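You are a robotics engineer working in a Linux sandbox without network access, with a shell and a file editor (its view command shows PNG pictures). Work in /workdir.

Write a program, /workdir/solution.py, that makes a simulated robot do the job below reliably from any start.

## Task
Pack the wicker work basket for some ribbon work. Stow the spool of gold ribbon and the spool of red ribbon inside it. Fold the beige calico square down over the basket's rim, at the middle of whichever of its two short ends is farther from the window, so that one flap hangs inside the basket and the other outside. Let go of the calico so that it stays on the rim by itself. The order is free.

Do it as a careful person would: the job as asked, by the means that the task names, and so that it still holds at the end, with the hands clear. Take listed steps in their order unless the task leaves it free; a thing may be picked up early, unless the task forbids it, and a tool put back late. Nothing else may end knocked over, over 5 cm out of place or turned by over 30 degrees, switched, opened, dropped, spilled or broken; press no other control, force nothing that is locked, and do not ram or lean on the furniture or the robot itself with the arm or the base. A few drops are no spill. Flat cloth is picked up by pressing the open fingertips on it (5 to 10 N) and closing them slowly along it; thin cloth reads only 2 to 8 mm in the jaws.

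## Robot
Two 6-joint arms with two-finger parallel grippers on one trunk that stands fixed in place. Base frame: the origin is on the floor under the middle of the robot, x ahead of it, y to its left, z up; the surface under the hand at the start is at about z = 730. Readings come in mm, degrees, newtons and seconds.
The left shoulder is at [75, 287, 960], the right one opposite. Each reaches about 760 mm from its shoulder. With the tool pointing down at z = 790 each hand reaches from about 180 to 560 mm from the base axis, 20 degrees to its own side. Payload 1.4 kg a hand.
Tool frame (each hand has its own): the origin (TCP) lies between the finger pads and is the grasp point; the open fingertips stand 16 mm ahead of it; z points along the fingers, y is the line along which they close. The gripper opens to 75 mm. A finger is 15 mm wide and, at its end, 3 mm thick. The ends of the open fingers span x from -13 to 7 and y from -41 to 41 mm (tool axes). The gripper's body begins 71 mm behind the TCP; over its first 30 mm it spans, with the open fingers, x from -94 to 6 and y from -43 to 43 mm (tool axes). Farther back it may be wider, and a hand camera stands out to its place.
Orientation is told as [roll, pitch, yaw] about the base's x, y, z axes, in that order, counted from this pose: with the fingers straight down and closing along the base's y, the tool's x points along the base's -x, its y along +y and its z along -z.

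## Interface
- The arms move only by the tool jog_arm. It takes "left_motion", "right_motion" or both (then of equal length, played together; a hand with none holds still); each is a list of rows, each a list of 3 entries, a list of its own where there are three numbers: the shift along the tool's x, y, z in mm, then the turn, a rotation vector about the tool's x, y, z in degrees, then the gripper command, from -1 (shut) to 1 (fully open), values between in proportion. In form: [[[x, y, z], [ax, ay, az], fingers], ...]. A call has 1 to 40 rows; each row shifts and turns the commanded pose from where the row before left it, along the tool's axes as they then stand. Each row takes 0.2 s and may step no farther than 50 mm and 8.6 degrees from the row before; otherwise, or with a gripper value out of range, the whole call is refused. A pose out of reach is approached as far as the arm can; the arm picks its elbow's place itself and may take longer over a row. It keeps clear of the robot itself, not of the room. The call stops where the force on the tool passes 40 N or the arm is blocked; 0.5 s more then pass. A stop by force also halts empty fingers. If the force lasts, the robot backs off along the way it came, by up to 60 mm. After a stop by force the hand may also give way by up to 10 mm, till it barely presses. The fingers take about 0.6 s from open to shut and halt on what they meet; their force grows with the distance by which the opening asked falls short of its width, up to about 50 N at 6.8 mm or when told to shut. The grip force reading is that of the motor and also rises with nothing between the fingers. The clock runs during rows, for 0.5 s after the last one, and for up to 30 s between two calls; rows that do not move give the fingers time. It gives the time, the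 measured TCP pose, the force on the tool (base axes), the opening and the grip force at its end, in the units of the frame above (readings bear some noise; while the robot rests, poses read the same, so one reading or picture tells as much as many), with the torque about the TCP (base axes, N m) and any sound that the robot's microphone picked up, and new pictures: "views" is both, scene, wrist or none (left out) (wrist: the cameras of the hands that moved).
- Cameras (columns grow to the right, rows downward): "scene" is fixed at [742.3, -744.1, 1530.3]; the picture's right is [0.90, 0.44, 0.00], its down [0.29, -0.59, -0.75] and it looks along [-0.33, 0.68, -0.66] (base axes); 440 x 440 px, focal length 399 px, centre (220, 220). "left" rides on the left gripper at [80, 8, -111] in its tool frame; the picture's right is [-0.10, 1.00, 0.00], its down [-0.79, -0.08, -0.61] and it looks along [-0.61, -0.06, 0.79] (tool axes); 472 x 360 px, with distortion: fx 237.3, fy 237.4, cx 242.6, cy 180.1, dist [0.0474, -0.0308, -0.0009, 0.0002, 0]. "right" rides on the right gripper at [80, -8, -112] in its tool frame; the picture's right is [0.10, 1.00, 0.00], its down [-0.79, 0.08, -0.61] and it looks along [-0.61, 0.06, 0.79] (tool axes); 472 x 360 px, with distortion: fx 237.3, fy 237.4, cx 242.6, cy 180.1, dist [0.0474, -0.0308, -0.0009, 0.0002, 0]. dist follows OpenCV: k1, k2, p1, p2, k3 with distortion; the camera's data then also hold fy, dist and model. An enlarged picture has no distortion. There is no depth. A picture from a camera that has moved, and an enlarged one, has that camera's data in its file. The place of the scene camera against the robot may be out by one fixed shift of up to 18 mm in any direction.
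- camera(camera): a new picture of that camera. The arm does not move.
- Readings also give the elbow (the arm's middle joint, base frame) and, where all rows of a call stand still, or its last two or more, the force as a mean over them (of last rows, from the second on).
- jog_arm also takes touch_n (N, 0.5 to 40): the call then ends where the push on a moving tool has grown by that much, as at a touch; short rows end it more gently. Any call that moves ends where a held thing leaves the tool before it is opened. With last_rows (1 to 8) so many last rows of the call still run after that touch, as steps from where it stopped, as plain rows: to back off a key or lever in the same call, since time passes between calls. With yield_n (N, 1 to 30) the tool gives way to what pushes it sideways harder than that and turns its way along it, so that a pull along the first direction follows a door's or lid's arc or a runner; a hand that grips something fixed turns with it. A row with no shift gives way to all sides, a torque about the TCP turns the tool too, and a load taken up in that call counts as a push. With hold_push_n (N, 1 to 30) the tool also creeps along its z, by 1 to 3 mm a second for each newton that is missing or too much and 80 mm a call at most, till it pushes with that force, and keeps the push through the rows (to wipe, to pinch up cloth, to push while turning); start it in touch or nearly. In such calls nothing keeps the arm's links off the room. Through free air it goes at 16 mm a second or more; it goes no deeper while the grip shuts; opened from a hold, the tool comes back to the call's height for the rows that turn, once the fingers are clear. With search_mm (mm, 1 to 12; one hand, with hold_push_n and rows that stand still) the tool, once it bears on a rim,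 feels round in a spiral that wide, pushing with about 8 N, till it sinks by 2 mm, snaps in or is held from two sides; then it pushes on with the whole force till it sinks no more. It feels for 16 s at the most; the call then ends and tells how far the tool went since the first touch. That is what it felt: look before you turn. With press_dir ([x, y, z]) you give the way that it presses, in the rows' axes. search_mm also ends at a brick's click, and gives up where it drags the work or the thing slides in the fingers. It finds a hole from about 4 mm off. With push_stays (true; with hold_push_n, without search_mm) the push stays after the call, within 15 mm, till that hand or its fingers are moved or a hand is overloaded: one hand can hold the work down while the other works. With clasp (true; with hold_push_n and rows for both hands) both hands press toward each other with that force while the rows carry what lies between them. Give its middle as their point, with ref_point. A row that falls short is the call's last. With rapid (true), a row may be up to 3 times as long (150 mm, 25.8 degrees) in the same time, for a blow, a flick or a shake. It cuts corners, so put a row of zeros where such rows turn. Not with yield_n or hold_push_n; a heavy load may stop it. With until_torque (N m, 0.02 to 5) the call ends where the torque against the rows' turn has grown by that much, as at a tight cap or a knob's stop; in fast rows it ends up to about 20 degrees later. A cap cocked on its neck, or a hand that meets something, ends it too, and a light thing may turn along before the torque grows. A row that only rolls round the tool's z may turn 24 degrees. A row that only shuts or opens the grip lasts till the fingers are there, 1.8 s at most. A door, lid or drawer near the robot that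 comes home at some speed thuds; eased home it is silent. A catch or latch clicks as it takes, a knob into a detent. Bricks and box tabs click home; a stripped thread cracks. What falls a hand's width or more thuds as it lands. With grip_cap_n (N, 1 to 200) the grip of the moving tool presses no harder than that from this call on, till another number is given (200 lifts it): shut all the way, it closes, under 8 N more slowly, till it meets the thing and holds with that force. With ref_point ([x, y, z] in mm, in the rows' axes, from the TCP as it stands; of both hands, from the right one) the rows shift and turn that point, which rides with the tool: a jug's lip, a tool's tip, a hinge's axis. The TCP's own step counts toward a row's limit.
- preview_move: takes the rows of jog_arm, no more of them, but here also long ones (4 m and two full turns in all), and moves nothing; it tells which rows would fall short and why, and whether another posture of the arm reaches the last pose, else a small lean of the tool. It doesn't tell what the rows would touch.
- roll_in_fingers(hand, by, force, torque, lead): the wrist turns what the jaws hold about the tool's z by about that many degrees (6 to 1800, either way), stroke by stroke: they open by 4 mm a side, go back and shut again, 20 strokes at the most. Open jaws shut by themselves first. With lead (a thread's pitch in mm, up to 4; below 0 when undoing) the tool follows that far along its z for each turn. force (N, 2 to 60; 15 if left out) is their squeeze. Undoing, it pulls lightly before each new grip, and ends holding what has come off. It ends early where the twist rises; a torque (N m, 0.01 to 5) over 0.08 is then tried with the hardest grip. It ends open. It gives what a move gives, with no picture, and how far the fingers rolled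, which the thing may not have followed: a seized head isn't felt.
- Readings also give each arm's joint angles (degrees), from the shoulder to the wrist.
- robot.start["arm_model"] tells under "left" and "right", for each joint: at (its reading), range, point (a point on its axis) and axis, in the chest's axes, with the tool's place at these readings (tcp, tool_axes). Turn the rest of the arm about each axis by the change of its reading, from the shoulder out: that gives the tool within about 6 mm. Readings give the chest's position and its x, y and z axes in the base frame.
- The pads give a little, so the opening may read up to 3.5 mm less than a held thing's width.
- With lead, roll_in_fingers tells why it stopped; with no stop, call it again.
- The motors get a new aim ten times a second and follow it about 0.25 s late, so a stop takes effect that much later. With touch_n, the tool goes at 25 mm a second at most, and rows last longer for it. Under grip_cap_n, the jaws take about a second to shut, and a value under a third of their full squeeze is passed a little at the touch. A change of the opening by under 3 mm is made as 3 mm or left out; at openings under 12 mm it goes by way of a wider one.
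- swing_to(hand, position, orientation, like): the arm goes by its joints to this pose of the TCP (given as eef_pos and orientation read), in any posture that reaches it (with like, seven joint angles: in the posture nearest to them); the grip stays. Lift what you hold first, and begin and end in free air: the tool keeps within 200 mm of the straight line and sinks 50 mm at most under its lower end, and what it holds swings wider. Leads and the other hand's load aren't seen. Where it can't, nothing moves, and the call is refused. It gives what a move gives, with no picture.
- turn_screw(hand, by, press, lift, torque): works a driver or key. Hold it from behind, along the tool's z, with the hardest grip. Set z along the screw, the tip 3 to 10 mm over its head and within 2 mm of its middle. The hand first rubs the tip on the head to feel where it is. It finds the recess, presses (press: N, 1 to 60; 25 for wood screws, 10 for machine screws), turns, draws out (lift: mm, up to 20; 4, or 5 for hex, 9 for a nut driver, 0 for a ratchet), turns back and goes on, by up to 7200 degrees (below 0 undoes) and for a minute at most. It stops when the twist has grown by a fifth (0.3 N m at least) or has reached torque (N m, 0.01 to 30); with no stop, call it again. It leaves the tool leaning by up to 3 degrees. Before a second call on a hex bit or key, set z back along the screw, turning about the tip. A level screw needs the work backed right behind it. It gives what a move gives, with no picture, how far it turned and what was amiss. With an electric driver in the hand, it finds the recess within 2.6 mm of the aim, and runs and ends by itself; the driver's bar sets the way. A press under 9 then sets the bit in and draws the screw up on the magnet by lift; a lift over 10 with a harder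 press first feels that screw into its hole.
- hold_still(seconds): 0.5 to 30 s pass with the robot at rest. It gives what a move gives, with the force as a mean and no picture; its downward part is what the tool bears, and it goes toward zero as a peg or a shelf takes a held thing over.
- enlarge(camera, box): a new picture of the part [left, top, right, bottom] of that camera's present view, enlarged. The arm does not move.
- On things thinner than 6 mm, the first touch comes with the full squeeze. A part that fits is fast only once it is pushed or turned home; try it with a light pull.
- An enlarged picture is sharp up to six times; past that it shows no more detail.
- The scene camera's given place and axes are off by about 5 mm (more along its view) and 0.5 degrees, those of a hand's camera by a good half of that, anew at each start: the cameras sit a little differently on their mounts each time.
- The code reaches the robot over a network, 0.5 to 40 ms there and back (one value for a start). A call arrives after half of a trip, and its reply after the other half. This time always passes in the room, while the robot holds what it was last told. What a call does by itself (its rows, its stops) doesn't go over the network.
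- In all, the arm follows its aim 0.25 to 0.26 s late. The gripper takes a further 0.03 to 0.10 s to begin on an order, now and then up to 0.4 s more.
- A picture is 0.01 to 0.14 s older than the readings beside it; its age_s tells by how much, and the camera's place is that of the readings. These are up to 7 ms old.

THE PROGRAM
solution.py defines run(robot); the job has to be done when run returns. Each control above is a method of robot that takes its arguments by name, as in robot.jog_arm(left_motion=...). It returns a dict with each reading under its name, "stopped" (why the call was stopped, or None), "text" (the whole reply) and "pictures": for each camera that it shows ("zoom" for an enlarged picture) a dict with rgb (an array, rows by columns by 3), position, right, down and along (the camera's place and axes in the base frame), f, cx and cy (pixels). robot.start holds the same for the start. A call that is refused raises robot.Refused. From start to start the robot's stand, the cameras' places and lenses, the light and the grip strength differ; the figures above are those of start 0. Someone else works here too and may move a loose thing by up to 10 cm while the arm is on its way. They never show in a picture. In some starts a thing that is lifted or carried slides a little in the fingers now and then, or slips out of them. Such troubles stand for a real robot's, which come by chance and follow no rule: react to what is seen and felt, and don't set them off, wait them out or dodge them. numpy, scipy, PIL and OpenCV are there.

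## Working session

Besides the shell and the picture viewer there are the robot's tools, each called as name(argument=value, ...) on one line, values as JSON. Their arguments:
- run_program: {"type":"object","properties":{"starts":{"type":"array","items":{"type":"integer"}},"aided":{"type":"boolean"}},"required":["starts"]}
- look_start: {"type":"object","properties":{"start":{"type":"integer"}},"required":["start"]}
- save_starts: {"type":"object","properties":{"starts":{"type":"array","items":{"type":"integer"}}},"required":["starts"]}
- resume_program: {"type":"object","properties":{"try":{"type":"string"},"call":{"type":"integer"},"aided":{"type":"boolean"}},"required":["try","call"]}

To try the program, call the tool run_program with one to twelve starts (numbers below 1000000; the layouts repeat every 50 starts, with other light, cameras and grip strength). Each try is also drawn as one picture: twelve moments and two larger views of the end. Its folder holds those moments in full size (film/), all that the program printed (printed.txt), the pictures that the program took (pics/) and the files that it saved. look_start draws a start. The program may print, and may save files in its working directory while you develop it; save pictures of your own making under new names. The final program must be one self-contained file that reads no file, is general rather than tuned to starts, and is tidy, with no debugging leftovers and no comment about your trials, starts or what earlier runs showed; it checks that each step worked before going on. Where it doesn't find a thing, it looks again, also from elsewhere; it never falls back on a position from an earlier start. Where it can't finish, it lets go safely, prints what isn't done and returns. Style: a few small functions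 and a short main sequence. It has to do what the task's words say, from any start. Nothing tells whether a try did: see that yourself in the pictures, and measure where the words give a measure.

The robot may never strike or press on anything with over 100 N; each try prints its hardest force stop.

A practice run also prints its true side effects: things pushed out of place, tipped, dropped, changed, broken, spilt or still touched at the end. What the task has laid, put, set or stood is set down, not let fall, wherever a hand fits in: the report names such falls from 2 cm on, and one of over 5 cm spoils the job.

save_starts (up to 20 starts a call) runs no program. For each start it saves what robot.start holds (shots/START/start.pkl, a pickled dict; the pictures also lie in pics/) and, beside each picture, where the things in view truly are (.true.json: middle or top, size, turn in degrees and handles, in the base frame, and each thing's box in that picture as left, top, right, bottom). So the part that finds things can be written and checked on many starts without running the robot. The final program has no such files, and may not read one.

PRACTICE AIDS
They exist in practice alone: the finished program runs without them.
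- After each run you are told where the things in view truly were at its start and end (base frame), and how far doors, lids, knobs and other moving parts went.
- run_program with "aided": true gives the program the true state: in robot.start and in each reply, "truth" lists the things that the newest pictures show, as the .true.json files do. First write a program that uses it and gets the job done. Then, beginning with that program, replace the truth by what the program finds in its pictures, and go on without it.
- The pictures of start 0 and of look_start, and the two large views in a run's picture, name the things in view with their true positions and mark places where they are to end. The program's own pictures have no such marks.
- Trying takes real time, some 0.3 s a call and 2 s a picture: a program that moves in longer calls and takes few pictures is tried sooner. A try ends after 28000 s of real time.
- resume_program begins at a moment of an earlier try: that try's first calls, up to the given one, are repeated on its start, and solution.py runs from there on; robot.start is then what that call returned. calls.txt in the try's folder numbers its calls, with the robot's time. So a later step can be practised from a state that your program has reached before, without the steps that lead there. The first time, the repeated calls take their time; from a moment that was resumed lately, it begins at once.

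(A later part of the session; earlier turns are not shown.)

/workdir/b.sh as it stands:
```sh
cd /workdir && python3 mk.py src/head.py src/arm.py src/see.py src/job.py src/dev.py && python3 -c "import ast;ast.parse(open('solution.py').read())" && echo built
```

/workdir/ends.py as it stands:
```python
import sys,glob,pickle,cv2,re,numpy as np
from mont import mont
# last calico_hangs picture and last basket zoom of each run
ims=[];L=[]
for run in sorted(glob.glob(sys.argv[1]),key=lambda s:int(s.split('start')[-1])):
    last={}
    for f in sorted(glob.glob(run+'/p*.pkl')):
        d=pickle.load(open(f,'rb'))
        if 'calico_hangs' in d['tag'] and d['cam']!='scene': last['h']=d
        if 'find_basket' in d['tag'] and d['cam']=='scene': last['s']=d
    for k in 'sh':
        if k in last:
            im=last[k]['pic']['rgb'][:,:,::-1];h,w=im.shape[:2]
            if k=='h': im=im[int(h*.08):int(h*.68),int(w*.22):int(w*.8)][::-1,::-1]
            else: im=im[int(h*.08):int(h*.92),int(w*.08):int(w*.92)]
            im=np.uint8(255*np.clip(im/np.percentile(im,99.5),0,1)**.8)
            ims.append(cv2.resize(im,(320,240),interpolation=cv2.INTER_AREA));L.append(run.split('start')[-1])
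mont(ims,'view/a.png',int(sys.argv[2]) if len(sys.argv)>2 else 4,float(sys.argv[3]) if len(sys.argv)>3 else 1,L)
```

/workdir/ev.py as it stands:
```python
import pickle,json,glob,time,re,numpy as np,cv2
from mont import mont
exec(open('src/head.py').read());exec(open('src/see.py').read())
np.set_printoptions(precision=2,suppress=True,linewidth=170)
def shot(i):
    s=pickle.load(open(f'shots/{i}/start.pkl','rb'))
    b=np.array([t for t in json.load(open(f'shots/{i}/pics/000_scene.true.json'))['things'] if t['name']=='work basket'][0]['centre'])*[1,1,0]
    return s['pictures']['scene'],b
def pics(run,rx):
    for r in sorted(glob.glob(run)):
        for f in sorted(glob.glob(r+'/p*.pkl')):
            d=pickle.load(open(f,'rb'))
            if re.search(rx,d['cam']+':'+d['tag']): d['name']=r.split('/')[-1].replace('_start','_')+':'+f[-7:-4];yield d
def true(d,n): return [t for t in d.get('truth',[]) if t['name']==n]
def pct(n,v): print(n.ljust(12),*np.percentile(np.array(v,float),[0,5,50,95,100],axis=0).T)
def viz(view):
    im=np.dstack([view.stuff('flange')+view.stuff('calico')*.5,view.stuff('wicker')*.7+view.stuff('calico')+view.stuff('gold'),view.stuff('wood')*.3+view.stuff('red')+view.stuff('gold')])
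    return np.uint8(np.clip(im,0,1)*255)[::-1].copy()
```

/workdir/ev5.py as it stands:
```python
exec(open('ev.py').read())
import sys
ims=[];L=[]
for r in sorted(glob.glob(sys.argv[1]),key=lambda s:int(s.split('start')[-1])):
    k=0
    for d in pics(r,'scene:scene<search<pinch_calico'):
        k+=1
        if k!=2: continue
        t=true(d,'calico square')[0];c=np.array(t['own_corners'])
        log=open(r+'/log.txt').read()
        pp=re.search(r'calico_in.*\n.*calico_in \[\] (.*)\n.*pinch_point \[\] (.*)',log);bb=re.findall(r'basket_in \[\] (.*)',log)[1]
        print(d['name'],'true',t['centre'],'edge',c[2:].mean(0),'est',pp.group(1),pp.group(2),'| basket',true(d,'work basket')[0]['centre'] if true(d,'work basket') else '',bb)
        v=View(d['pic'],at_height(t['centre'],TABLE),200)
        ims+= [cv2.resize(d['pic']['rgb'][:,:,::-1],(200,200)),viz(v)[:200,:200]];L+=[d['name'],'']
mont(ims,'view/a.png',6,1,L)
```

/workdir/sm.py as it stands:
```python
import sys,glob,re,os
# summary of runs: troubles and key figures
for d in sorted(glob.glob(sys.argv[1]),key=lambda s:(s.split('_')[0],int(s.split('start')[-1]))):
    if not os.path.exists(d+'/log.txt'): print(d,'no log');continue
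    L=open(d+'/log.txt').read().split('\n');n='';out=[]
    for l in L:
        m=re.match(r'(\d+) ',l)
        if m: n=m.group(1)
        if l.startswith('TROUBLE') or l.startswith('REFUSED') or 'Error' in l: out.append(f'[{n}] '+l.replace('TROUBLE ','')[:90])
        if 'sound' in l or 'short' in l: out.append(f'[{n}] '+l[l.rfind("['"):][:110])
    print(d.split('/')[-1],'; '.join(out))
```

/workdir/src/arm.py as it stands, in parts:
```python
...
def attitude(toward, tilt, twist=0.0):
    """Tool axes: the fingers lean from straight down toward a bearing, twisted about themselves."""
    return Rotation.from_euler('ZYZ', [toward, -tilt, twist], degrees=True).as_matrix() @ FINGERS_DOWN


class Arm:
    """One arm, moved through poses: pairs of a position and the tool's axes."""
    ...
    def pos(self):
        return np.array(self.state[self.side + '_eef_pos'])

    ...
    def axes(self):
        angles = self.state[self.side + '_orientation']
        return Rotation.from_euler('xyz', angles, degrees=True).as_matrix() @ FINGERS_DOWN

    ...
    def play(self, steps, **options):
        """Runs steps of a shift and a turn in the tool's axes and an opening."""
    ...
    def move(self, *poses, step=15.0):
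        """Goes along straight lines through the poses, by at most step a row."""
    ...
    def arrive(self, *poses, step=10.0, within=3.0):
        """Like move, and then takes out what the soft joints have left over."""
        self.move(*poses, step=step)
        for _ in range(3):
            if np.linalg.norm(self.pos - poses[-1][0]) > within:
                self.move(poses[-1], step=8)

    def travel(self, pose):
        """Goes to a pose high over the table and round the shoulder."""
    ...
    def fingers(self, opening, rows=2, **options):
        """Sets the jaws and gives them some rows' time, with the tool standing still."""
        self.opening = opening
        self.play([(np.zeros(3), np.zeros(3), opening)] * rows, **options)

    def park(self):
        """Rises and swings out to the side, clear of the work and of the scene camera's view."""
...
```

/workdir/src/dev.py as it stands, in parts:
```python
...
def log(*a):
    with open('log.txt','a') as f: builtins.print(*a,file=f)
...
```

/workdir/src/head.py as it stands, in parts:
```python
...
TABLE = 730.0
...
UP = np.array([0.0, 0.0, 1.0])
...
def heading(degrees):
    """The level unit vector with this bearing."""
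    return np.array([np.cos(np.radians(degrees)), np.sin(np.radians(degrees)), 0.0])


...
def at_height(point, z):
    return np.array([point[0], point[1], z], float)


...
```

View /workdir/view/a.png

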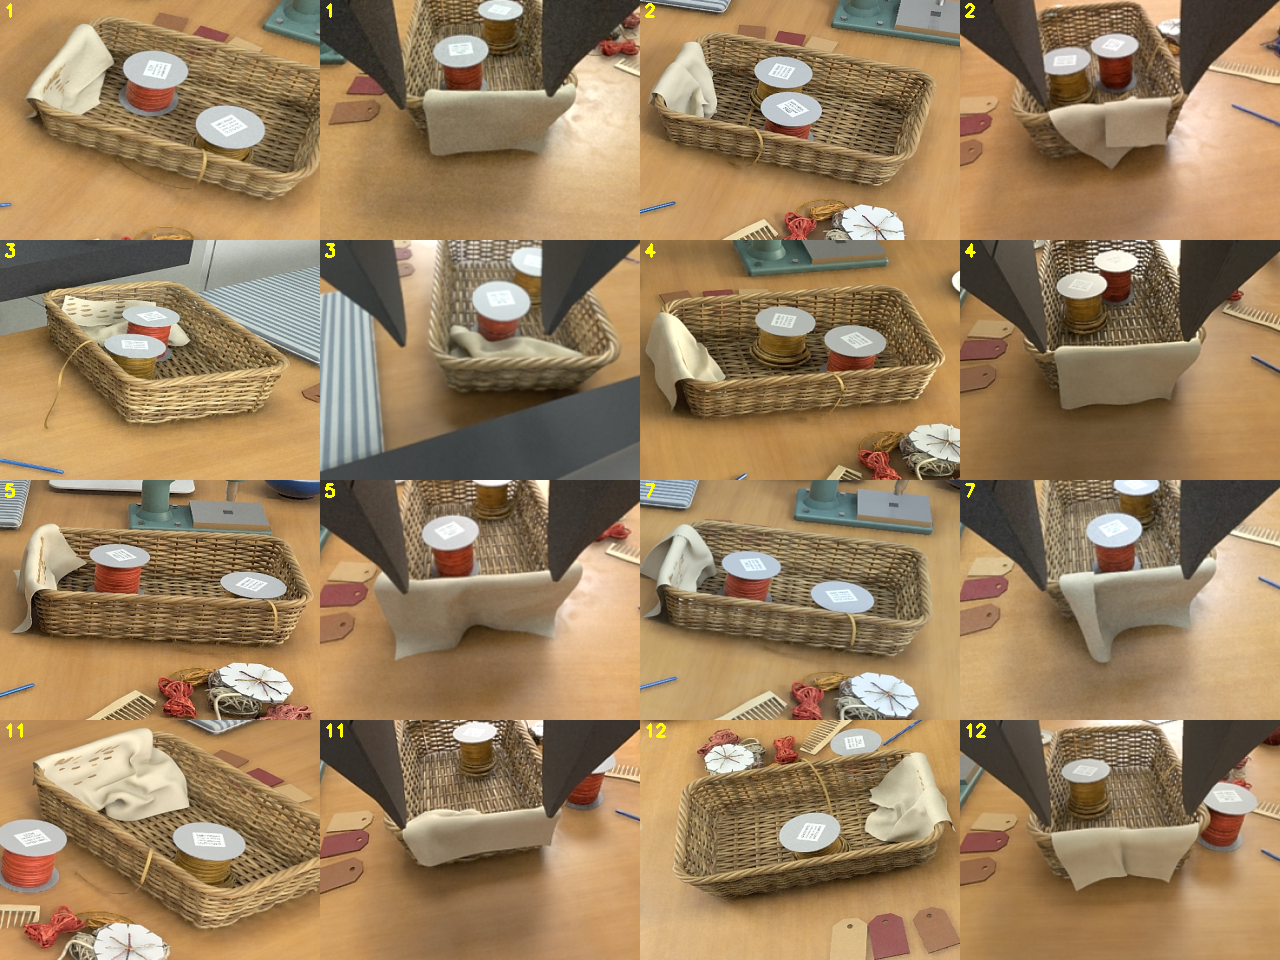

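```bash
cd /workdir && sed -i "s/calico_in\.\*\\\\n\.\*calico_in/calico_in.*\\\\n.*\\\\n.*calico_in/; s/(\.\*)\\\\n\.\*pinch_point/(.*)\\\\n.*pinch_point/" ev5.py && python3 ev5.py 'runs/016_*'
```

```text
016_1:014 true [360.0, 151.0, 731.0] edge [452.  154.5 732.5] est [0.967, [358.8, 156.2, 730.0], (9385, 3)] [427.5, 156.4, 730.0] | basket [655.0, 110.0, 775.0] [0.94, [657.2, 116.9, 820.0], ('yaw', 0.4)]
016_2:014 true [360.0, 101.0, 731.0] edge [452.  104.5 732.5] est [0.968, [355.4, 104.5, 730.0], (9395, 3)] [424.6, 104.4, 730.0] | basket [655.0, 60.0, 775.0] [0.95, [655.8, 63.8, 820.0], ('yaw', 0.3)]
016_3:014 true [310.0, 201.0, 731.0] edge [402.  204.5 732.5] est [0.777, [291.8, 207.0, 730.0], (7540, 3)] [325.6, 209.8, 730.0] | basket [605.0, 160.0, 775.0] [0.902, [607.8, 167.4, 820.0], ('yaw', -0.8)]
016_4:014 true [410.0, 151.0, 731.0] edge [502.  154.5 732.5] est [0.994, [408.3, 153.7, 730.0], (9648, 3)] [478.8, 153.4, 730.0] | basket [705.0, 110.0, 775.0] [0.947, [710.3, 115.1, 820.0], ('yaw', -0.0)]
016_5:014 true [360.0, 201.0, 731.0] edge [452.  204.5 732.5] est [0.955, [369.5, 201.7, 730.0], (9261, 3)] [438.4, 201.3, 730.0] | basket [655.0, 160.0, 775.0] [0.858, [666.4, 160.3, 820.0], ('yaw', 0.1)]
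016_7:014 true [360.0, 151.0, 731.0] edge [452.  154.5 732.5] est [0.994, [362.6, 159.0, 730.0], (9646, 3)] [433.1, 157.9, 730.0] | basket [655.0, 110.0, 775.0] [0.897, [662.0, 112.8, 820.0], ('yaw', 0.0)]
016_11:014 true [360.0, 201.0, 731.0] edge [452.  204.5 732.5] est [0.879, [347.0, 201.3, 730.0], (8532, 3)] [395.0, 202.2, 730.0] | basket [655.0, 160.0, 775.0] [0.936, [659.1, 160.9, 820.0], ('yaw', 0.2)]
016_12:016 true [410.0, 101.0, 731.0] edge [502.  104.5 732.5] est [0.945, [418.8, 98.3, 730.0], (9166, 3)] [486.9, 96.7, 730.0] | basket [705.0, 60.0, 775.0] [0.847, [712.9, 59.7, 820.0], ('yaw', -1.1)]
```

View /workdir/view/a.png

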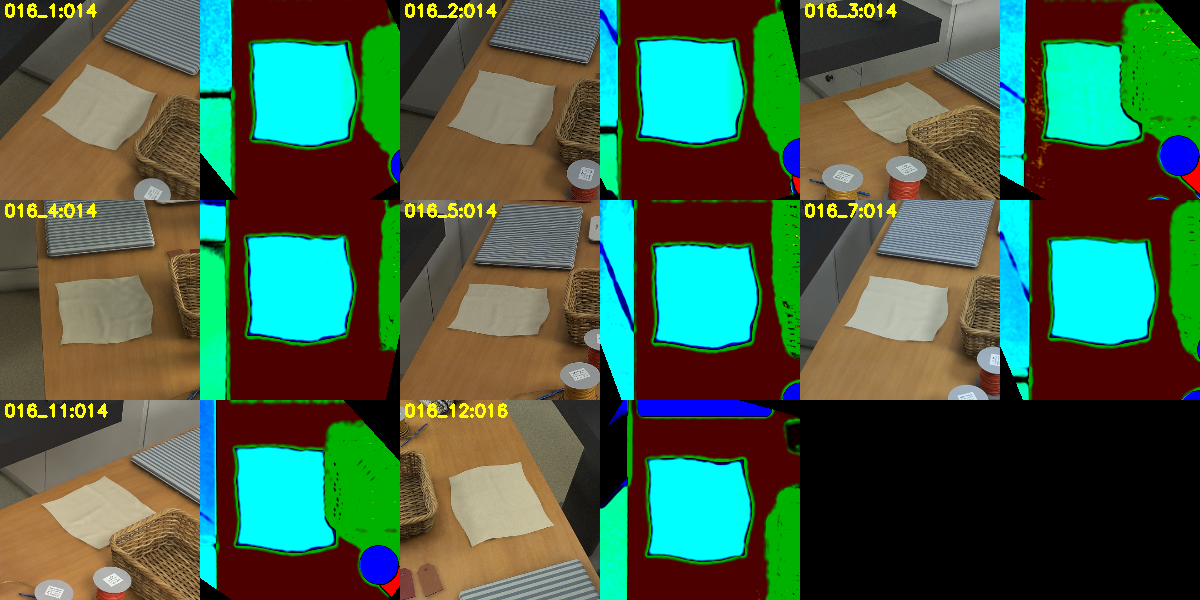

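```bash
cd /workdir
cat > src/exp_pinch.py <<'E'

def truth(robot,name):
    r=robot.r.camera(camera='scene') if hasattr(robot,'r') else robot.camera(camera='scene')
    return [t for t in r['truth'] if t['name']==name]
def trial(robot,L,op,tilt,push,mode,home):
    t=(truth(robot,'calico square') or [None])[0]
    if t is None: log('no calico');return
    c=np.array(t['own_corners']);far=c[np.argsort(c[:,0])[2:]].mean(0)
    p=at_height(far+[10-8-op/2,0,0],TABLE+18)
    P=lambda z:(p+z*UP,attitude(0,tilt,-90))
    L.opening=op
    L.arrive(P(22),step=20,within=4);L.move(P(2),step=8);L.fingers(op,7,hold_push_n=push);x=L.pos.copy();r0=L.state['left_orientation'][0]
    n=int(op/3.1);ops=np.linspace(op,0,n+1)[1:]
    ax=L.axes.T@heading(-90)
    tl=np.zeros(n)
    if mode=='rock': tl=np.diff(np.interp(np.r_[op,ops],[0,16,op],[-8,-15,0]))
    if mode=='wig': tl=np.diff(np.r_[0,4*np.sin(np.arange(1,n+1)*np.pi/3)])
    if mode=='fast': ops=ops[2::3];ops[-1]=0;tl=tl[:len(ops)]
    L.opening=0;L.play([(np.zeros(3),d*ax,o) for d,o in zip(tl,ops)]+[(np.zeros(3),np.zeros(3),0)],hold_push_n=push)
    w=L.width;dx=L.pos-x;r1=L.state['left_orientation'][0]
    d=(truth(robot,'calico square') or [t])[0];c2=np.array(d['own_corners'])
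    log('PINCH',mode,op,push,'tilt',tilt,'OK' if w>.8 else '--',w,'flat',t['top_z'],'top',d['top_z'],'drift',round(dx[0],1),'roll',r0,r1,'near',(c2-c)[np.argsort(c[:,0])[:2],0].mean(),'far',(c2-c)[np.argsort(c[:,0])[2:],0].mean(),'at',t['centre'])
    if w>.8:
        L.opening=75;L.play([(np.zeros(3),np.zeros(3),o) for o in np.linspace(0,75,11)[1:]],hold_push_n=5)
    L.move((L.pos+55*UP,L.axes),step=20)
    d=(truth(robot,'calico square') or [t])[0];off=np.array(home)-d['centre']
    if abs(off[0])>14 or d['top_z']>737:
        c=np.array(d['own_corners']);near=c[np.argsort(c[:,0])[:2]].mean(0);far=c[np.argsort(c[:,0])[2:]].mean(0)
        if off[0]>-14:
            q=at_height(far-[12,0,0],TABLE+18);way=max(off[0],0)+22
        else:
            q=at_height(near+[20,0,0],TABLE+18);way=off[0]-12
        L.opening=0;A=attitude(0,0,-90)
        L.arrive((q+25*UP,A),step=25,within=6);L.move((q+2*UP,A),step=8);L.fingers(0,4,hold_push_n=3)
        L.play([(L.axes.T@[way/6,0,0],np.zeros(3),0)]*6,hold_push_n=3);L.move((L.pos+55*UP,L.axes),step=20)
def run(robot):
    L=Arm(robot,'left');R=Arm(robot,'right');R.park();L.park()
    home=np.array(truth(robot,'calico square')[0]['centre'])-[15,0,0]
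    L.travel((at_height(home,900),attitude(0,0,-90)))
    for mode,op,push,tilts in PLAN:
        for tilt in tilts:
            try: trial(robot,L,op,tilt,push,mode,home)
            except Trouble as e: L.move((L.pos+55*UP,L.axes),step=20)
PLAN=[('plain',75,8,(-6,-3,0,3,6)),('plain',50,8,(-6,-3,0,3,6)),('plain',50,15,(-6,-3,0,3,6)),('plain',50,4,(-6,-3,0,3,6)),('wig',50,8,(-6,-3,0,3,6)),('rock',50,8,(4,7,10))]
E
cat > src/dev0.py <<'E'
E
sed -e '/^def _wrap/,/^Bench.bare_share=_bs2/d' src/dev.py > src/dev0.py; python3 mk.py src/head.py src/arm.py src/exp_pinch.py src/dev0.py; tail -22 src/dev0.py | head -8
```

```text
                log('REFUSED',tag,e);raise
            s.n+=1;s.last=r
            if name=='jog_arm':
                for h in('left','right'):
                    if h+'_motion' in k:
                        log(s.n,tag,h[0],'t',r['time'],'n',len(k[h+'_motion']),r[h+'_eef_pos'],r[h+'_orientation'],'F',r[h+'_wrist_force'],'w',r[h+'_gripper_width'],r[h+'_gripper_force'],'q',np.int32(r[h+'_joint angles']).tolist(),r['stopped'] or '',[l for l in r['text'].split('\n') if 'sound' in l or 'short' in l] or '')
            for cam,p in (r.get('pictures') or {}).items():
                s.k+=1
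```

run_program(starts=[5,11,2], aided=true)

```text
start 5: the program ran to its end; ended at 708 s after 424 calls; force stops 0; side effects: none; picture: runs/017_start5/film.png
truly, at the start (base frame, mm): ribbon spool middle [556.0, -93.0, 765.0], turned 32.0 degrees; work basket middle [655.0, 160.0, 775.0], turned 0.0 degrees; ribbon spool middle [590.0, 15.0, 765.0], turned -90.0 degrees; calico square middle [360.0, 201.0, 731.0], its own corners [[254.0, 301.0, 731.0], [256.0, 107.0, 732.0], [453.0, 108.0, 733.0], [451.0, 301.0, 732.0]], 100% lying open; woven pouch middle [343.0, -347.0, 747.0]; dotted lining middle [315.0, -478.0, 733.0], its own corners [[217.0, -412.0, 733.0], [318.0, -590.0, 734.0], [403.0, -521.0, 736.0], [323.0, -389.0, 746.0]], 100% lying open; gold strap end middle [320.0, -238.0, 732.0]; gold strap middle [434.0, -252.0, 760.0]; flowered ribbon end middle [501.0, -418.0, 734.0]; woven pouch middle [415.0, -226.0, 748.0]; leather tag middle [555.0, 344.0, 731.0], turned -82.0 degrees; flowered ribbon middle [564.0, -433.0, 734.0]; leather tag middle [607.0, 340.0, 731.0], turned -91.0 degrees; leather tag middle [649.0, 336.0, 731.0], turned -100.0 degrees; crochet hook middle [510.0, -66.0, 732.0], turned -90.0 degrees
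truly, at the end (base frame, mm): ribbon spool middle [556.0, -93.0, 765.0], turned 32.0 degrees; work basket middle [661.0, 159.0, 775.0], turned -1.0 degrees; ribbon spool middle [590.0, 15.0, 765.0], turned -90.0 degrees; calico square middle [362.0, 295.0, 734.0], its own corners [[290.0, 389.0, 730.0], [257.0, 215.0, 732.0], [450.0, 206.0, 733.0], [422.0, 388.0, 731.0]], 80% lying open; leather tag middle [555.0, 344.0, 731.0], turned -82.0 degrees; dotted lining middle [315.0, -478.0, 733.0], its own corners [[217.0, -412.0, 733.0], [318.0, -590.0, 734.0], [403.0, -521.0, 736.0], [323.0, -389.0, 746.0]], 100% lying open; pressing board middle [375.0, 590.0, 741.0], turned -90.0 degrees; leather tag middle [607.0, 340.0, 731.0], turned -91.0 degrees; woven pouch middle [343.0, -347.0, 747.0]; leather tag middle [649.0, 336.0, 731.0], turned -100.0 degrees; flowered ribbon end middle [501.0, -418.0, 734.0]; gold strap end middle [320.0, -238.0, 732.0]; crochet hook middle [510.0, -66.0, 732.0], turned -90.0 degrees
truly, parts that move: eyelet press ram slides from 0 (shut) to 22 (open) mm: -0 at the start, -0 to -0 on the way, -0 at the end

start 11: the program ran to its end; ended at 664 s after 408 calls; force stops 0; side effects: none; picture: runs/017_start11/film.png
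truly, at the start (base frame, mm): ribbon spool middle [556.0, -93.0, 765.0], turned 32.0 degrees; work basket middle [655.0, 160.0, 775.0], turned 0.0 degrees; ribbon spool middle [590.0, 15.0, 765.0], turned -90.0 degrees; calico square middle [360.0, 201.0, 731.0], its own corners [[254.0, 301.0, 731.0], [256.0, 107.0, 732.0], [453.0, 108.0, 733.0], [451.0, 301.0, 732.0]], 100% lying open; dotted lining middle [315.0, -478.0, 733.0], its own corners [[217.0, -412.0, 733.0], [318.0, -590.0, 734.0], [403.0, -521.0, 736.0], [323.0, -389.0, 746.0]], 100% lying open; woven pouch middle [343.0, -347.0, 747.0]; gold strap end middle [320.0, -238.0, 732.0]; gold strap middle [434.0, -252.0, 760.0]; flowered ribbon end middle [501.0, -418.0, 734.0]; woven pouch middle [415.0, -226.0, 748.0]; flowered ribbon middle [564.0, -433.0, 734.0]; leather tag middle [555.0, 344.0, 731.0], turned -82.0 degrees; binder clip arm middle [584.0, -584.0, 741.0], turned to -0.0 degrees (shut 0.0, open 34.0); binder clip middle [587.0, -584.0, 735.0], turned -98.0 degrees; crochet hook middle [510.0, -66.0, 732.0], turned -90.0 degrees; gold ribbon middle [477.0, -108.0, 731.0]
truly, at the end (base frame, mm): ribbon spool middle [556.0, -93.0, 765.0], turned 32.0 degrees; work basket middle [681.0, 154.0, 775.0], turned -2.0 degrees; ribbon spool middle [590.0, 15.0, 765.0], turned -90.0 degrees; calico square middle [339.0, 284.0, 734.0], its own corners [[217.0, 351.0, 731.0], [279.0, 168.0, 732.0], [436.0, 232.0, 733.0], [397.0, 389.0, 732.0]], 82% lying open; leather tag middle [555.0, 344.0, 731.0], turned -82.0 degrees; leather tag middle [607.0, 340.0, 731.0], turned -91.0 degrees; leather tag middle [649.0, 336.0, 731.0], turned -100.0 degrees; pressing board middle [375.0, 590.0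, 741.0], turned -90.0 degrees; dotted lining middle [315.0, -478.0, 733.0], its own corners [[217.0, -412.0, 733.0], [318.0, -590.0, 734.0], [403.0, -521.0, 736.0], [323.0, -389.0, 746.0]], 100% lying open; woven pouch middle [343.0, -347.0, 747.0]; crochet hook middle [510.0, -66.0, 732.0], turned -90.0 degrees; kitchen scale middle [645.0, 640.0, 739.0], turned 90.0 degrees; gold ribbon middle [477.0, -108.0, 731.0]; mustard-yellow yarn hank middle [720.0, -2.0, 737.0], turned -90.0 degrees; flowered ribbon end middle [501.0, -418.0, 734.0]; gold strap end middle [320.0, -238.0, 732.0]
truly, parts that move: binder clip arm turns from 0 (shut) to 34 (open) degrees: -0 at the start, -0 to -0 on the way, -0 at the end

start 2: the program ran to its end; ended at 681 s after 435 calls; force stops 0; side effects: none; picture: runs/017_start2/film.png
truly, at the start (base frame, mm): ribbon spool middle [556.0, -193.0, 765.0], turned 32.0 degrees; work basket middle [655.0, 60.0, 775.0], turned 0.0 degrees; ribbon spool middle [590.0, -85.0, 765.0], turned -90.0 degrees; calico square middle [360.0, 101.0, 731.0], its own corners [[254.0, 201.0, 731.0], [256.0, 7.0, 732.0], [453.0, 8.0, 733.0], [451.0, 201.0, 732.0]], 100% lying open; woven pouch middle [343.0, -447.0, 747.0]; dotted lining middle [315.0, -578.0, 733.0], its own corners [[217.0, -512.0, 733.0], [318.0, -690.0, 734.0], [403.0, -621.0, 736.0], [323.0, -489.0, 746.0]], 100% lying open; gold strap end middle [320.0, -338.0, 732.0]; gold strap middle [434.0, -352.0, 760.0]; woven pouch middle [415.0, -326.0, 748.0]; flowered ribbon end middle [501.0, -518.0, 734.0]; flowered ribbon middle [564.0, -533.0, 734.0]; leather tag middle [555.0, 244.0, 731.0], turned -82.0 degrees; gold ribbon middle [477.0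, -208.0, 731.0]; crochet hook middle [510.0, -166.0, 732.0], turned -90.0 degrees
truly, at the end (base frame, mm): ribbon spool middle [556.0, -193.0, 765.0], turned 32.0 degrees; work basket middle [669.0, 58.0, 775.0], turned 0.0 degrees; ribbon spool middle [590.0, -85.0, 765.0], turned -90.0 degrees; calico square middle [359.0, 109.0, 732.0], its own corners [[252.0, 206.0, 731.0], [260.0, 12.0, 732.0], [455.0, 27.0, 732.0], [450.0, 200.0, 732.0]], 96% lying open; dotted lining middle [315.0, -578.0, 733.0], its own corners [[217.0, -512.0, 733.0], [318.0, -690.0, 734.0], [403.0, -621.0, 736.0], [323.0, -489.0, 746.0]], 100% lying open; woven pouch middle [343.0, -447.0, 747.0]; leather tag middle [555.0, 244.0, 731.0], turned -82.0 degrees; crochet hook middle [510.0, -166.0, 732.0], turned -90.0 degrees; gold strap end middle [320.0, -338.0, 732.0]; leather tag middle [607.0, 240.0, 731.0], turned -91.0 degrees; gold ribbon middle [477.0, -208.0, 731.0]; pressing board middle [375.0, 490.0, 741.0], turned -90.0 degrees; gold strap middle [434.0, -352.0, 760.0]; leather tag middle [649.0, 236.0, 731.0], turned -100.0 degrees; woven pouch middle [415.0, -326.0, 748.0]; flowered ribbon end middle [501.0, -518.0, 734.0]
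truly, parts that move: iron heat dial turns from 0 (shut) to 270 (open) degrees: 0 at the start, 0 to 0 on the way, 0 at the end
```

```bash
cd /workdir && for s in 5 11 2; do echo S$s; grep -E "PINCH|TROUBLE" runs/017_start$s/log.txt | cut -c7-130 | sed 's/ at .*//'; done
```

```text
S5
plain 75 8 tilt -6 OK 1.6 flat 734.0 top 740.0 drift 14.1 roll -5.3 -2.1 near 5.5 far 5.5
plain 75 8 tilt -3 OK 1.4 flat 734.0 top 739.0 drift 17.4 roll -3.5 0.3 near 6.0 far 6.0
plain 75 8 tilt 0 OK 2.1 flat 735.0 top 751.0 drift 10.0 roll 1.0 3.0 near 35.5 far 30.0
plain 75 8 tilt 3 OK 2.2 flat 752.0 top 751.0 drift -0.4 roll 2.8 2.5 near 33.5 far 7.5
plain 75 8 tilt 6 OK 2.2 flat 754.0 top 753.0 drift 2.6 roll 5.8 6.0 near 31.0 far 17.5
plain 50 8 tilt -6 OK 1.9 flat 752.0 top 748.0 drift 12.9 roll -5.7 -2.6 near 1.0 far 19.0
plain 50 8 tilt -3 OK 1.9 flat 749.0 top 755.0 drift 2.7 roll -1.3 -0.8 near 3.0 far 9.5
plain 50 8 tilt 0 OK 2.2 flat 755.0 top 761.0 drift 2.1 roll -0.4 -0.1 near 17.0 far 8.0
plain 50 8 tilt 3 OK 2.2 flat 756.0 top 760.0 drift -0.3 roll 2.9 2.6 near 15.0 far 10.0
plain 50 8 tilt 6 OK 2.1 flat 755.0 top 758.0 drift 2.5 roll 5.8 6.0 near 19.0 far 13.5
plain 50 15 tilt -6 OK 1.9 flat 756.0 top 752.0 drift 16.1 roll -5.9 -2.2 near 15.0 far 24.5
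plain 50 15 tilt -3 OK 2.9 flat 748.0 top 746.0 drift 12.2 roll -2.9 -0.6 near 8.5 far 15.5
plain 50 15 tilt 0 OK 3.7 flat 750.0 top 756.0 drift 0.0 roll 0.2 -0.3 near 5.5 far 8.5
plain 50 15 tilt 3 OK 3.2 flat 754.0 top 759.0 drift -4.6 roll 2.2 1.1 near 13.5 far 6.0
plain 50 15 tilt 6 OK 1.9 flat 754.0 top 756.0 drift 5.8 roll 6.3 7.2 near 22.5 far 12.0
plain 50 4 tilt -6 OK 1.8 flat 751.0 top 748.0 drift 4.6 roll -5.7 -4.6 near 4.0 far 2.0
plain 50 4 tilt -3 OK 1.8 flat 753.0 top 748.0 drift 6.5 roll -2.7 -1.2 near 10.0 far 3.0
plain 50 4 tilt 0 OK 2.1 flat 751.0 top 753.0 drift 7.5 roll 0.4 2.0 near 20.0 far 15.5
plain 50 4 tilt 3 OK 1.9 flat 751.0 top 753.0 drift 4.3 roll 3.0 3.9 near 13.0 far 15.5
plain 50 4 tilt 6 OK 1.8 flat 751.0 top 755.0 drift 4.2 roll 6.4 7.1 near 13.0 far 20.5
wig 50 8 tilt -6 OK 2.1 flat 749.0 top 747.0 drift 13.8 roll -5.9 -5.9 near 12.5 far 13.5
wig 50 8 tilt -3 OK 2.1 flat 746.0 top 747.0 drift 12.9 roll -2.9 -3.5 near 10.5 far 9.0
wig 50 8 tilt 0 OK 1.9 flat 746.0 top 751.0 drift 4.7 roll 0.2 -2.2 near 14.0 far 7.0
wig 50 8 tilt 3 OK 2.1 flat 747.0 top 753.0 drift 4.1 roll 2.6 -0.1 near 17.0 far 8.5
wig 50 8 tilt 6 OK 2.1 flat 748.0 top 754.0 drift 11.3 roll 6.0 5.3 near 29.5 far 19.5
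rock 50 8 tilt 4 OK 2.2 flat 749.0 top 753.0 drift 11.9 roll 3.9 -1.8 near 17.0 far 12.0
rock 50 8 tilt 7 OK 2.2 flat 748.0 top 753.0 drift 8.7 roll 7.0 -0.2 near 15.0 far 12.5
rock 50 8 tilt 10 OK 2.2 flat 750.0 top 753.0 drift 5.2 roll 9.9 2.2 near 6.5 far 9.0
S11
plain 75 8 tilt -6 OK 1.6 flat 734.0 top 744.0 drift 15.2 roll -5.5 -1.9 near 11.5 far 10.0
plain 75 8 tilt -3 OK 1.6 flat 738.0 top 751.0 drift 13.6 roll -2.6 0.5 near 25.0 far 21.0
plain 75 8 tilt 0 OK 3.2 flat 740.0 top 752.0 drift 2.6 roll 0.6 1.0 near 44.0 far 30.5
plain 75 8 tilt 3 OK 2.4 flat 749.0 top 754.0 drift 1.0 roll 3.1 3.0 near 37.5 far 23.5
plain 75 8 tilt 6 OK 2.4 flat 751.0 top 752.0 drift 3.9 roll 6.1 6.6 near 42.0 far 30.0
plain 50 8 tilt -6 OK 1.6 flat 750.0 top 746.0 drift 12.3 roll -5.7 -2.6 near 16.0 far 16.0
plain 50 8 tilt -3 OK 2.0 flat 751.0 top 744.0 drift 6.0 roll -2.9 -1.6 near 9.0 far 12.5
E stopped in row 15 (left hand): the held thing left the tool; the commanded pose is now the measured one
plain 50 8 tilt 3 OK 2.4 flat 792.0 top 759.0 drift 4.5 roll 3.9 4.8 near 30.5 far 36.0
plain 50 8 tilt 6 OK 2.0 flat 744.0 top 751.0 drift 7.0 roll 6.2 7.2 near 27.0 far 25.5
plain 50 15 tilt -6 OK 2.4 flat 744.0 top 744.0 drift 12.2 roll -5.3 -2.6 near 18.5 far 18.5
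plain 50 15 tilt -3 OK 3.6 flat 745.0 top 745.0 drift 9.6 roll -3.3 -1.3 near 11.5 far 14.0
E stopped in row 14 (left hand): the held thing left the tool; the commanded pose is now the measured one
plain 50 15 tilt 3 OK 2.4 flat 800.0 top 748.0 drift 3.0 roll 2.2 2.7 near 30.0 far 29.5
plain 50 15 tilt 6 OK 2.0 flat 745.0 top 749.0 drift 8.3 roll 6.4 7.9 near 32.0 far 28.5
plain 50 4 tilt -6 OK 2.0 flat 746.0 top 743.0 drift 10.1 roll -5.8 -3.4 near 14.5 far 15.5
plain 50 4 tilt -3 OK 2.0 flat 745.0 top 744.0 drift 6.1 roll -2.8 -1.4 near 9.0 far 12.5
plain 50 4 tilt 0 OK 2.0 flat 753.0 top 750.0 drift -4.0 roll 0.2 -0.8 near 16.5 far 21.0
plain 50 4 tilt 3 OK 6.4 flat 746.0 top 746.0 drift -0.4 roll 3.0 2.5 near 1.0 far 8.0
plain 50 4 tilt 6 OK 2.0 flat 747.0 top 747.0 drift 8.0 roll 6.6 7.9 near 2.5 far 16.5
wig 50 8 tilt -6 OK 1.6 flat 748.0 top 745.0 drift 12.2 roll -5.5 -5.6 near 10.0 far 21.0
wig 50 8 tilt -3 OK 1.6 flat 749.0 top 749.0 drift 8.5 roll -2.5 -4.0 near 1.0 far 13.0
wig 50 8 tilt 0 OK 1.6 flat 752.0 top 750.0 drift 5.1 roll 0.8 -1.3 near 0.0 far 16.0
wig 50 8 tilt 3 OK 1.6 flat 752.0 top 749.0 drift 3.8 roll 4.3 2.2 near 0.0 far 18.5
wig 50 8 tilt 6 OK 2.0 flat 752.0 top 748.0 drift 12.7 roll 6.8 6.1 near 3.5 far 24.0
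rock 50 8 tilt 4 OK 2.0 flat 749.0 top 747.0 drift 11.6 roll 5.1 -1.3 near 2.0 far 16.0
rock 50 8 tilt 7 OK 1.6 flat 750.0 top 747.0 drift 8.5 roll 8.2 1.6 near 2.0 far 15.5
rock 50 8 tilt 10 OK 2.0 flat 751.0 top 747.0 drift 4.0 roll 11.2 3.4 near 1.5 far 16.0
S2
plain 75 8 tilt -6 OK 1.7 flat 734.0 top 756.0 drift 6.6 roll -5.2 -3.4 near 38.5 far 28.0
plain 75 8 tilt -3 OK 1.7 flat 739.0 top 753.0 drift -1.0 roll -2.6 -2.5 near 33.0 far 21.5
plain 75 8 tilt 0 OK 1.7 flat 741.0 top 752.0 drift 3.2 roll -0.2 0.6 near 35.0 far 22.5
plain 75 8 tilt 3 OK 1.7 flat 741.0 top 754.0 drift 8.3 roll 2.7 4.7 near 42.5 far 27.5
plain 75 8 tilt 6 OK 1.7 flat 741.0 top 750.0 drift 11.6 roll 6.1 8.4 near 48.0 far 35.5
plain 50 8 tilt -6 OK 3.4 flat 741.0 top 750.0 drift -3.3 roll -5.8 -6.1 near 14.0 far 8.5
plain 50 8 tilt -3 OK 2.2 flat 744.0 top 752.0 drift -0.2 roll -3.2 -3.0 near 18.5 far 14.5
plain 50 8 tilt 0 OK 2.2 flat 744.0 top 752.0 drift 2.2 roll -0.4 0.1 near 22.5 far 18.0
plain 50 8 tilt 3 OK 2.2 flat 744.0 top 746.0 drift 8.7 roll 3.2 5.1 near 31.0 far 26.5
plain 50 8 tilt 6 OK 2.2 flat 743.0 top 743.0 drift 12.5 roll 6.6 9.0 near 35.5 far 33.5
plain 50 15 tilt -6 OK 2.2 flat 742.0 top 746.0 drift -2.2 roll -5.6 -5.6 near 17.0 far 13.0
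plain 50 15 tilt -3 OK 2.2 flat 743.0 top 744.0 drift -2.4 roll -2.9 -3.0 near 17.0 far 13.5
plain 50 15 tilt 0 OK 2.2 flat 742.0 top 744.0 drift 2.2 roll -0.2 0.3 near 24.0 far 19.0
plain 50 15 tilt 3 OK 2.2 flat 742.0 top 744.0 drift 10.7 roll 3.3 5.4 near 31.5 far 28.0
plain 50 15 tilt 6 OK 2.5 flat 742.0 top 744.0 drift 18.2 roll 6.5 10.3 near 47.0 far 43.5
plain 50 4 tilt -6 OK 2.2 flat 742.0 top 744.0 drift -2.3 roll -5.6 -5.9 near 16.5 far 13.5
plain 50 4 tilt -3 OK 2.2 flat 742.0 top 745.0 drift -0.1 roll -3.4 -3.3 near 20.5 far 17.0
plain 50 4 tilt 0 OK 2.2 flat 742.0 top 744.0 drift 1.5 roll -0.1 0.6 near 21.0 far 18.5
plain 50 4 tilt 3 OK 2.2 flat 742.0 top 744.0 drift 7.0 roll 3.4 5.0 near 28.0 far 25.0
plain 50 4 tilt 6 OK 2.2 flat 741.0 top 744.0 drift 8.4 roll 5.9 7.4 near 30.0 far 26.5
wig 50 8 tilt -6 OK 2.5 flat 741.0 top 744.0 drift 4.5 roll -5.9 -7.6 near 21.5 far 19.0
wig 50 8 tilt -3 OK 2.5 flat 741.0 top 744.0 drift -0.3 roll -2.9 -5.7 near 18.5 far 15.5
wig 50 8 tilt 0 OK 2.2 flat 741.0 top 744.0 drift 1.4 roll 0.1 -2.8 near 20.5 far 17.5
wig 50 8 tilt 3 OK 2.2 flat 741.0 top 744.0 drift 10.2 roll 3.3 2.3 near 31.5 far 28.5
wig 50 8 tilt 6 OK 2.5 flat 741.0 top 744.0 drift 15.5 roll 5.9 6.4 near 36.5 far 33.5
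rock 50 8 tilt 4 OK 2.2 flat 741.0 top 744.0 drift 4.1 roll 4.0 -3.2 near 24.0 far 21.5
rock 50 8 tilt 7 OK 2.2 flat 742.0 top 744.0 drift 1.9 roll 7.5 -0.3 near 22.5 far 19.5
rock 50 8 tilt 10 OK 2.5 flat 742.0 top 743.0 drift 3.2 roll 10.9 2.6 near 27.0 far 23.0
```

```bash
cd /workdir
grep -E "=|TROUBLE" runs/016_start11/log.txt | tail -42 | head -24 | cut -c1-130; echo; grep -E "=|TROUBLE" runs/016_start12/log.txt | tail -36 | head -16| cut -c1-130; grep -m3 -E "short" runs/016_start3/log.txt | cut -c1-500
```

```text
      = bare 0.002
      = plan_place ['gold'] [('right', 66, 34, 0, True), [466.8, 128.6, 774.0]]
      = bare 0.002
      = flange_in [] [0.537, [469.5, 122.9, 796.6]]
      = basket_in [] [0.482, [451.4, 154.6, 820.0], ('yaw', -5.8)]
      = basket_in [] [0.586, [453.1, 155.3, 820.0], ('yaw', -5.0)]
      = spool_in ['red'] [0.861, [592.0, 14.0, 765.0], [0.0, 0.0, 1.0]]
      = spool_in ['red'] [0.878, [594.0, 14.0, 765.0], [0.0, 0.0, 1.0]]
TROUBLE no hand gets at the red spool
      = basket_in [] [0.485, [451.7, 154.4, 820.0], ('yaw', -5.7)]
      = basket_in [] [0.587, [453.0, 155.3, 820.0], ('yaw', -5.3)]
      = spool_in ['red'] [0.862, [592.0, 14.0, 765.0], [0.0, 0.0, 1.0]]
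      = spool_in ['red'] [0.878, [594.0, 14.0, 765.0], [0.0, 0.0, 1.0]]
TROUBLE no hand gets at the red spool
      = basket_in [] [0.484, [451.5, 154.2, 820.0], ('yaw', -5.8)]
      = basket_in [] [0.587, [453.0, 155.1, 820.0], ('yaw', -5.2)]
      = spool_in ['red'] [0.861, [592.0, 14.0, 765.0], [0.0, 0.0, 1.0]]
      = spool_in ['red'] [0.878, [594.0, 14.0, 765.0], [0.0, 0.0, 1.0]]
TROUBLE no hand gets at the red spool
      = basket_in [] [0.483, [452.0, 154.2, 820.0], ('yaw', -5.7)]
      = basket_in [] [0.588, [453.1, 155.1, 820.0], ('yaw', -5.2)]
      = spool_in ['red'] [0.862, [592.0, 14.0, 765.0], [0.0, 0.0, 1.0]]
      = spool_in ['red'] [0.878, [594.0, 14.0, 765.0], [0.0, 0.0, 1.0]]
TROUBLE no hand gets at the red spool

      = spool_in ['red'] [0.447, [830.0, -152.0, 765.0], [-0.2, 1.0, 0.0]]
      = spool_in ['red'] [0.5, [834.0, -154.0, 765.0], [-0.3, 0.9, 0.0]]
TROUBLE no hand gets at the red spool
      = basket_in [] [0.66, [554.5, 60.9, 820.0], ('yaw', -1.5)]
      = basket_in [] [0.713, [555.1, 61.6, 820.0], ('yaw', -1.4)]
      = spool_in ['red'] [0.479, [834.0, -154.0, 765.0], [-0.3, 0.9, 0.0]]
      = spool_in ['red'] [0.499, [834.0, -154.0, 765.0], [-0.3, 0.9, 0.0]]
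TROUBLE no hand gets at the red spool
      = basket_in [] [0.659, [554.8, 61.2, 820.0], ('yaw', -1.7)]
      = basket_in [] [0.716, [555.5, 61.5, 820.0], ('yaw', -1.1)]
      = spool_in ['red'] [0.482, [834.0, -154.0, 765.0], [-0.3, 0.9, 0.0]]
      = spool_in ['red'] [0.501, [834.0, -154.0, 765.0], [-0.3, 0.9, 0.0]]
TROUBLE no hand gets at the red spool
      = basket_in [] [0.656, [554.6, 60.5, 820.0], ('yaw', -1.7)]
      = basket_in [] [0.713, [555.1, 61.5, 820.0], ('yaw', -1.3)]
      = spool_in ['red'] [0.484, [834.0, -154.0, 765.0], [-0.3, 0.9, 0.0]]
156 move<arrive<slide_basket<bring_basket l t 241.7 n 1 [245.1, 229.7, 807.6] [5.3, -0.5, -99.7] F [2.8, -4.0, 0.9] w 12.5 23.9 q [34, -2, 0, 150, 26, 91, -65]  ["left hand out of reach, approached as far as the arm can: row 1 (row 1: the arm would meet the robot's body; short by 4.0 mm and 1.0 degrees)"]
169 move<arrive<slide_basket<bring_basket l t 266.1 n 10 [222.8, 245.6, 817.3] [3.2, -0.7, -101.8] F [1.1, 3.1, 0.8] w 13.3 16.2 q [32, -9, 0, 153, 32, 90, -69]  ["left hand out of reach, approached as far as the arm can: row 6 (row 6: the arm would meet the robot's body; short by 8.0 mm and 0.0 degrees)"]
170 move<arrive<slide_basket<bring_basket l t 266.8 n 7 [222.5, 245.3, 817.4] [3.2, -0.7, -101.8] F [3.6, -0.6, 1.0] w 13.3 16.7 q [32, -9, 0, 153, 32, 90, -68]  ["left hand out of reach, approached as far as the arm can: row 1 (row 1: the arm would meet the robot's body; short by 5.0 mm and 0.0 degrees)"]
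```

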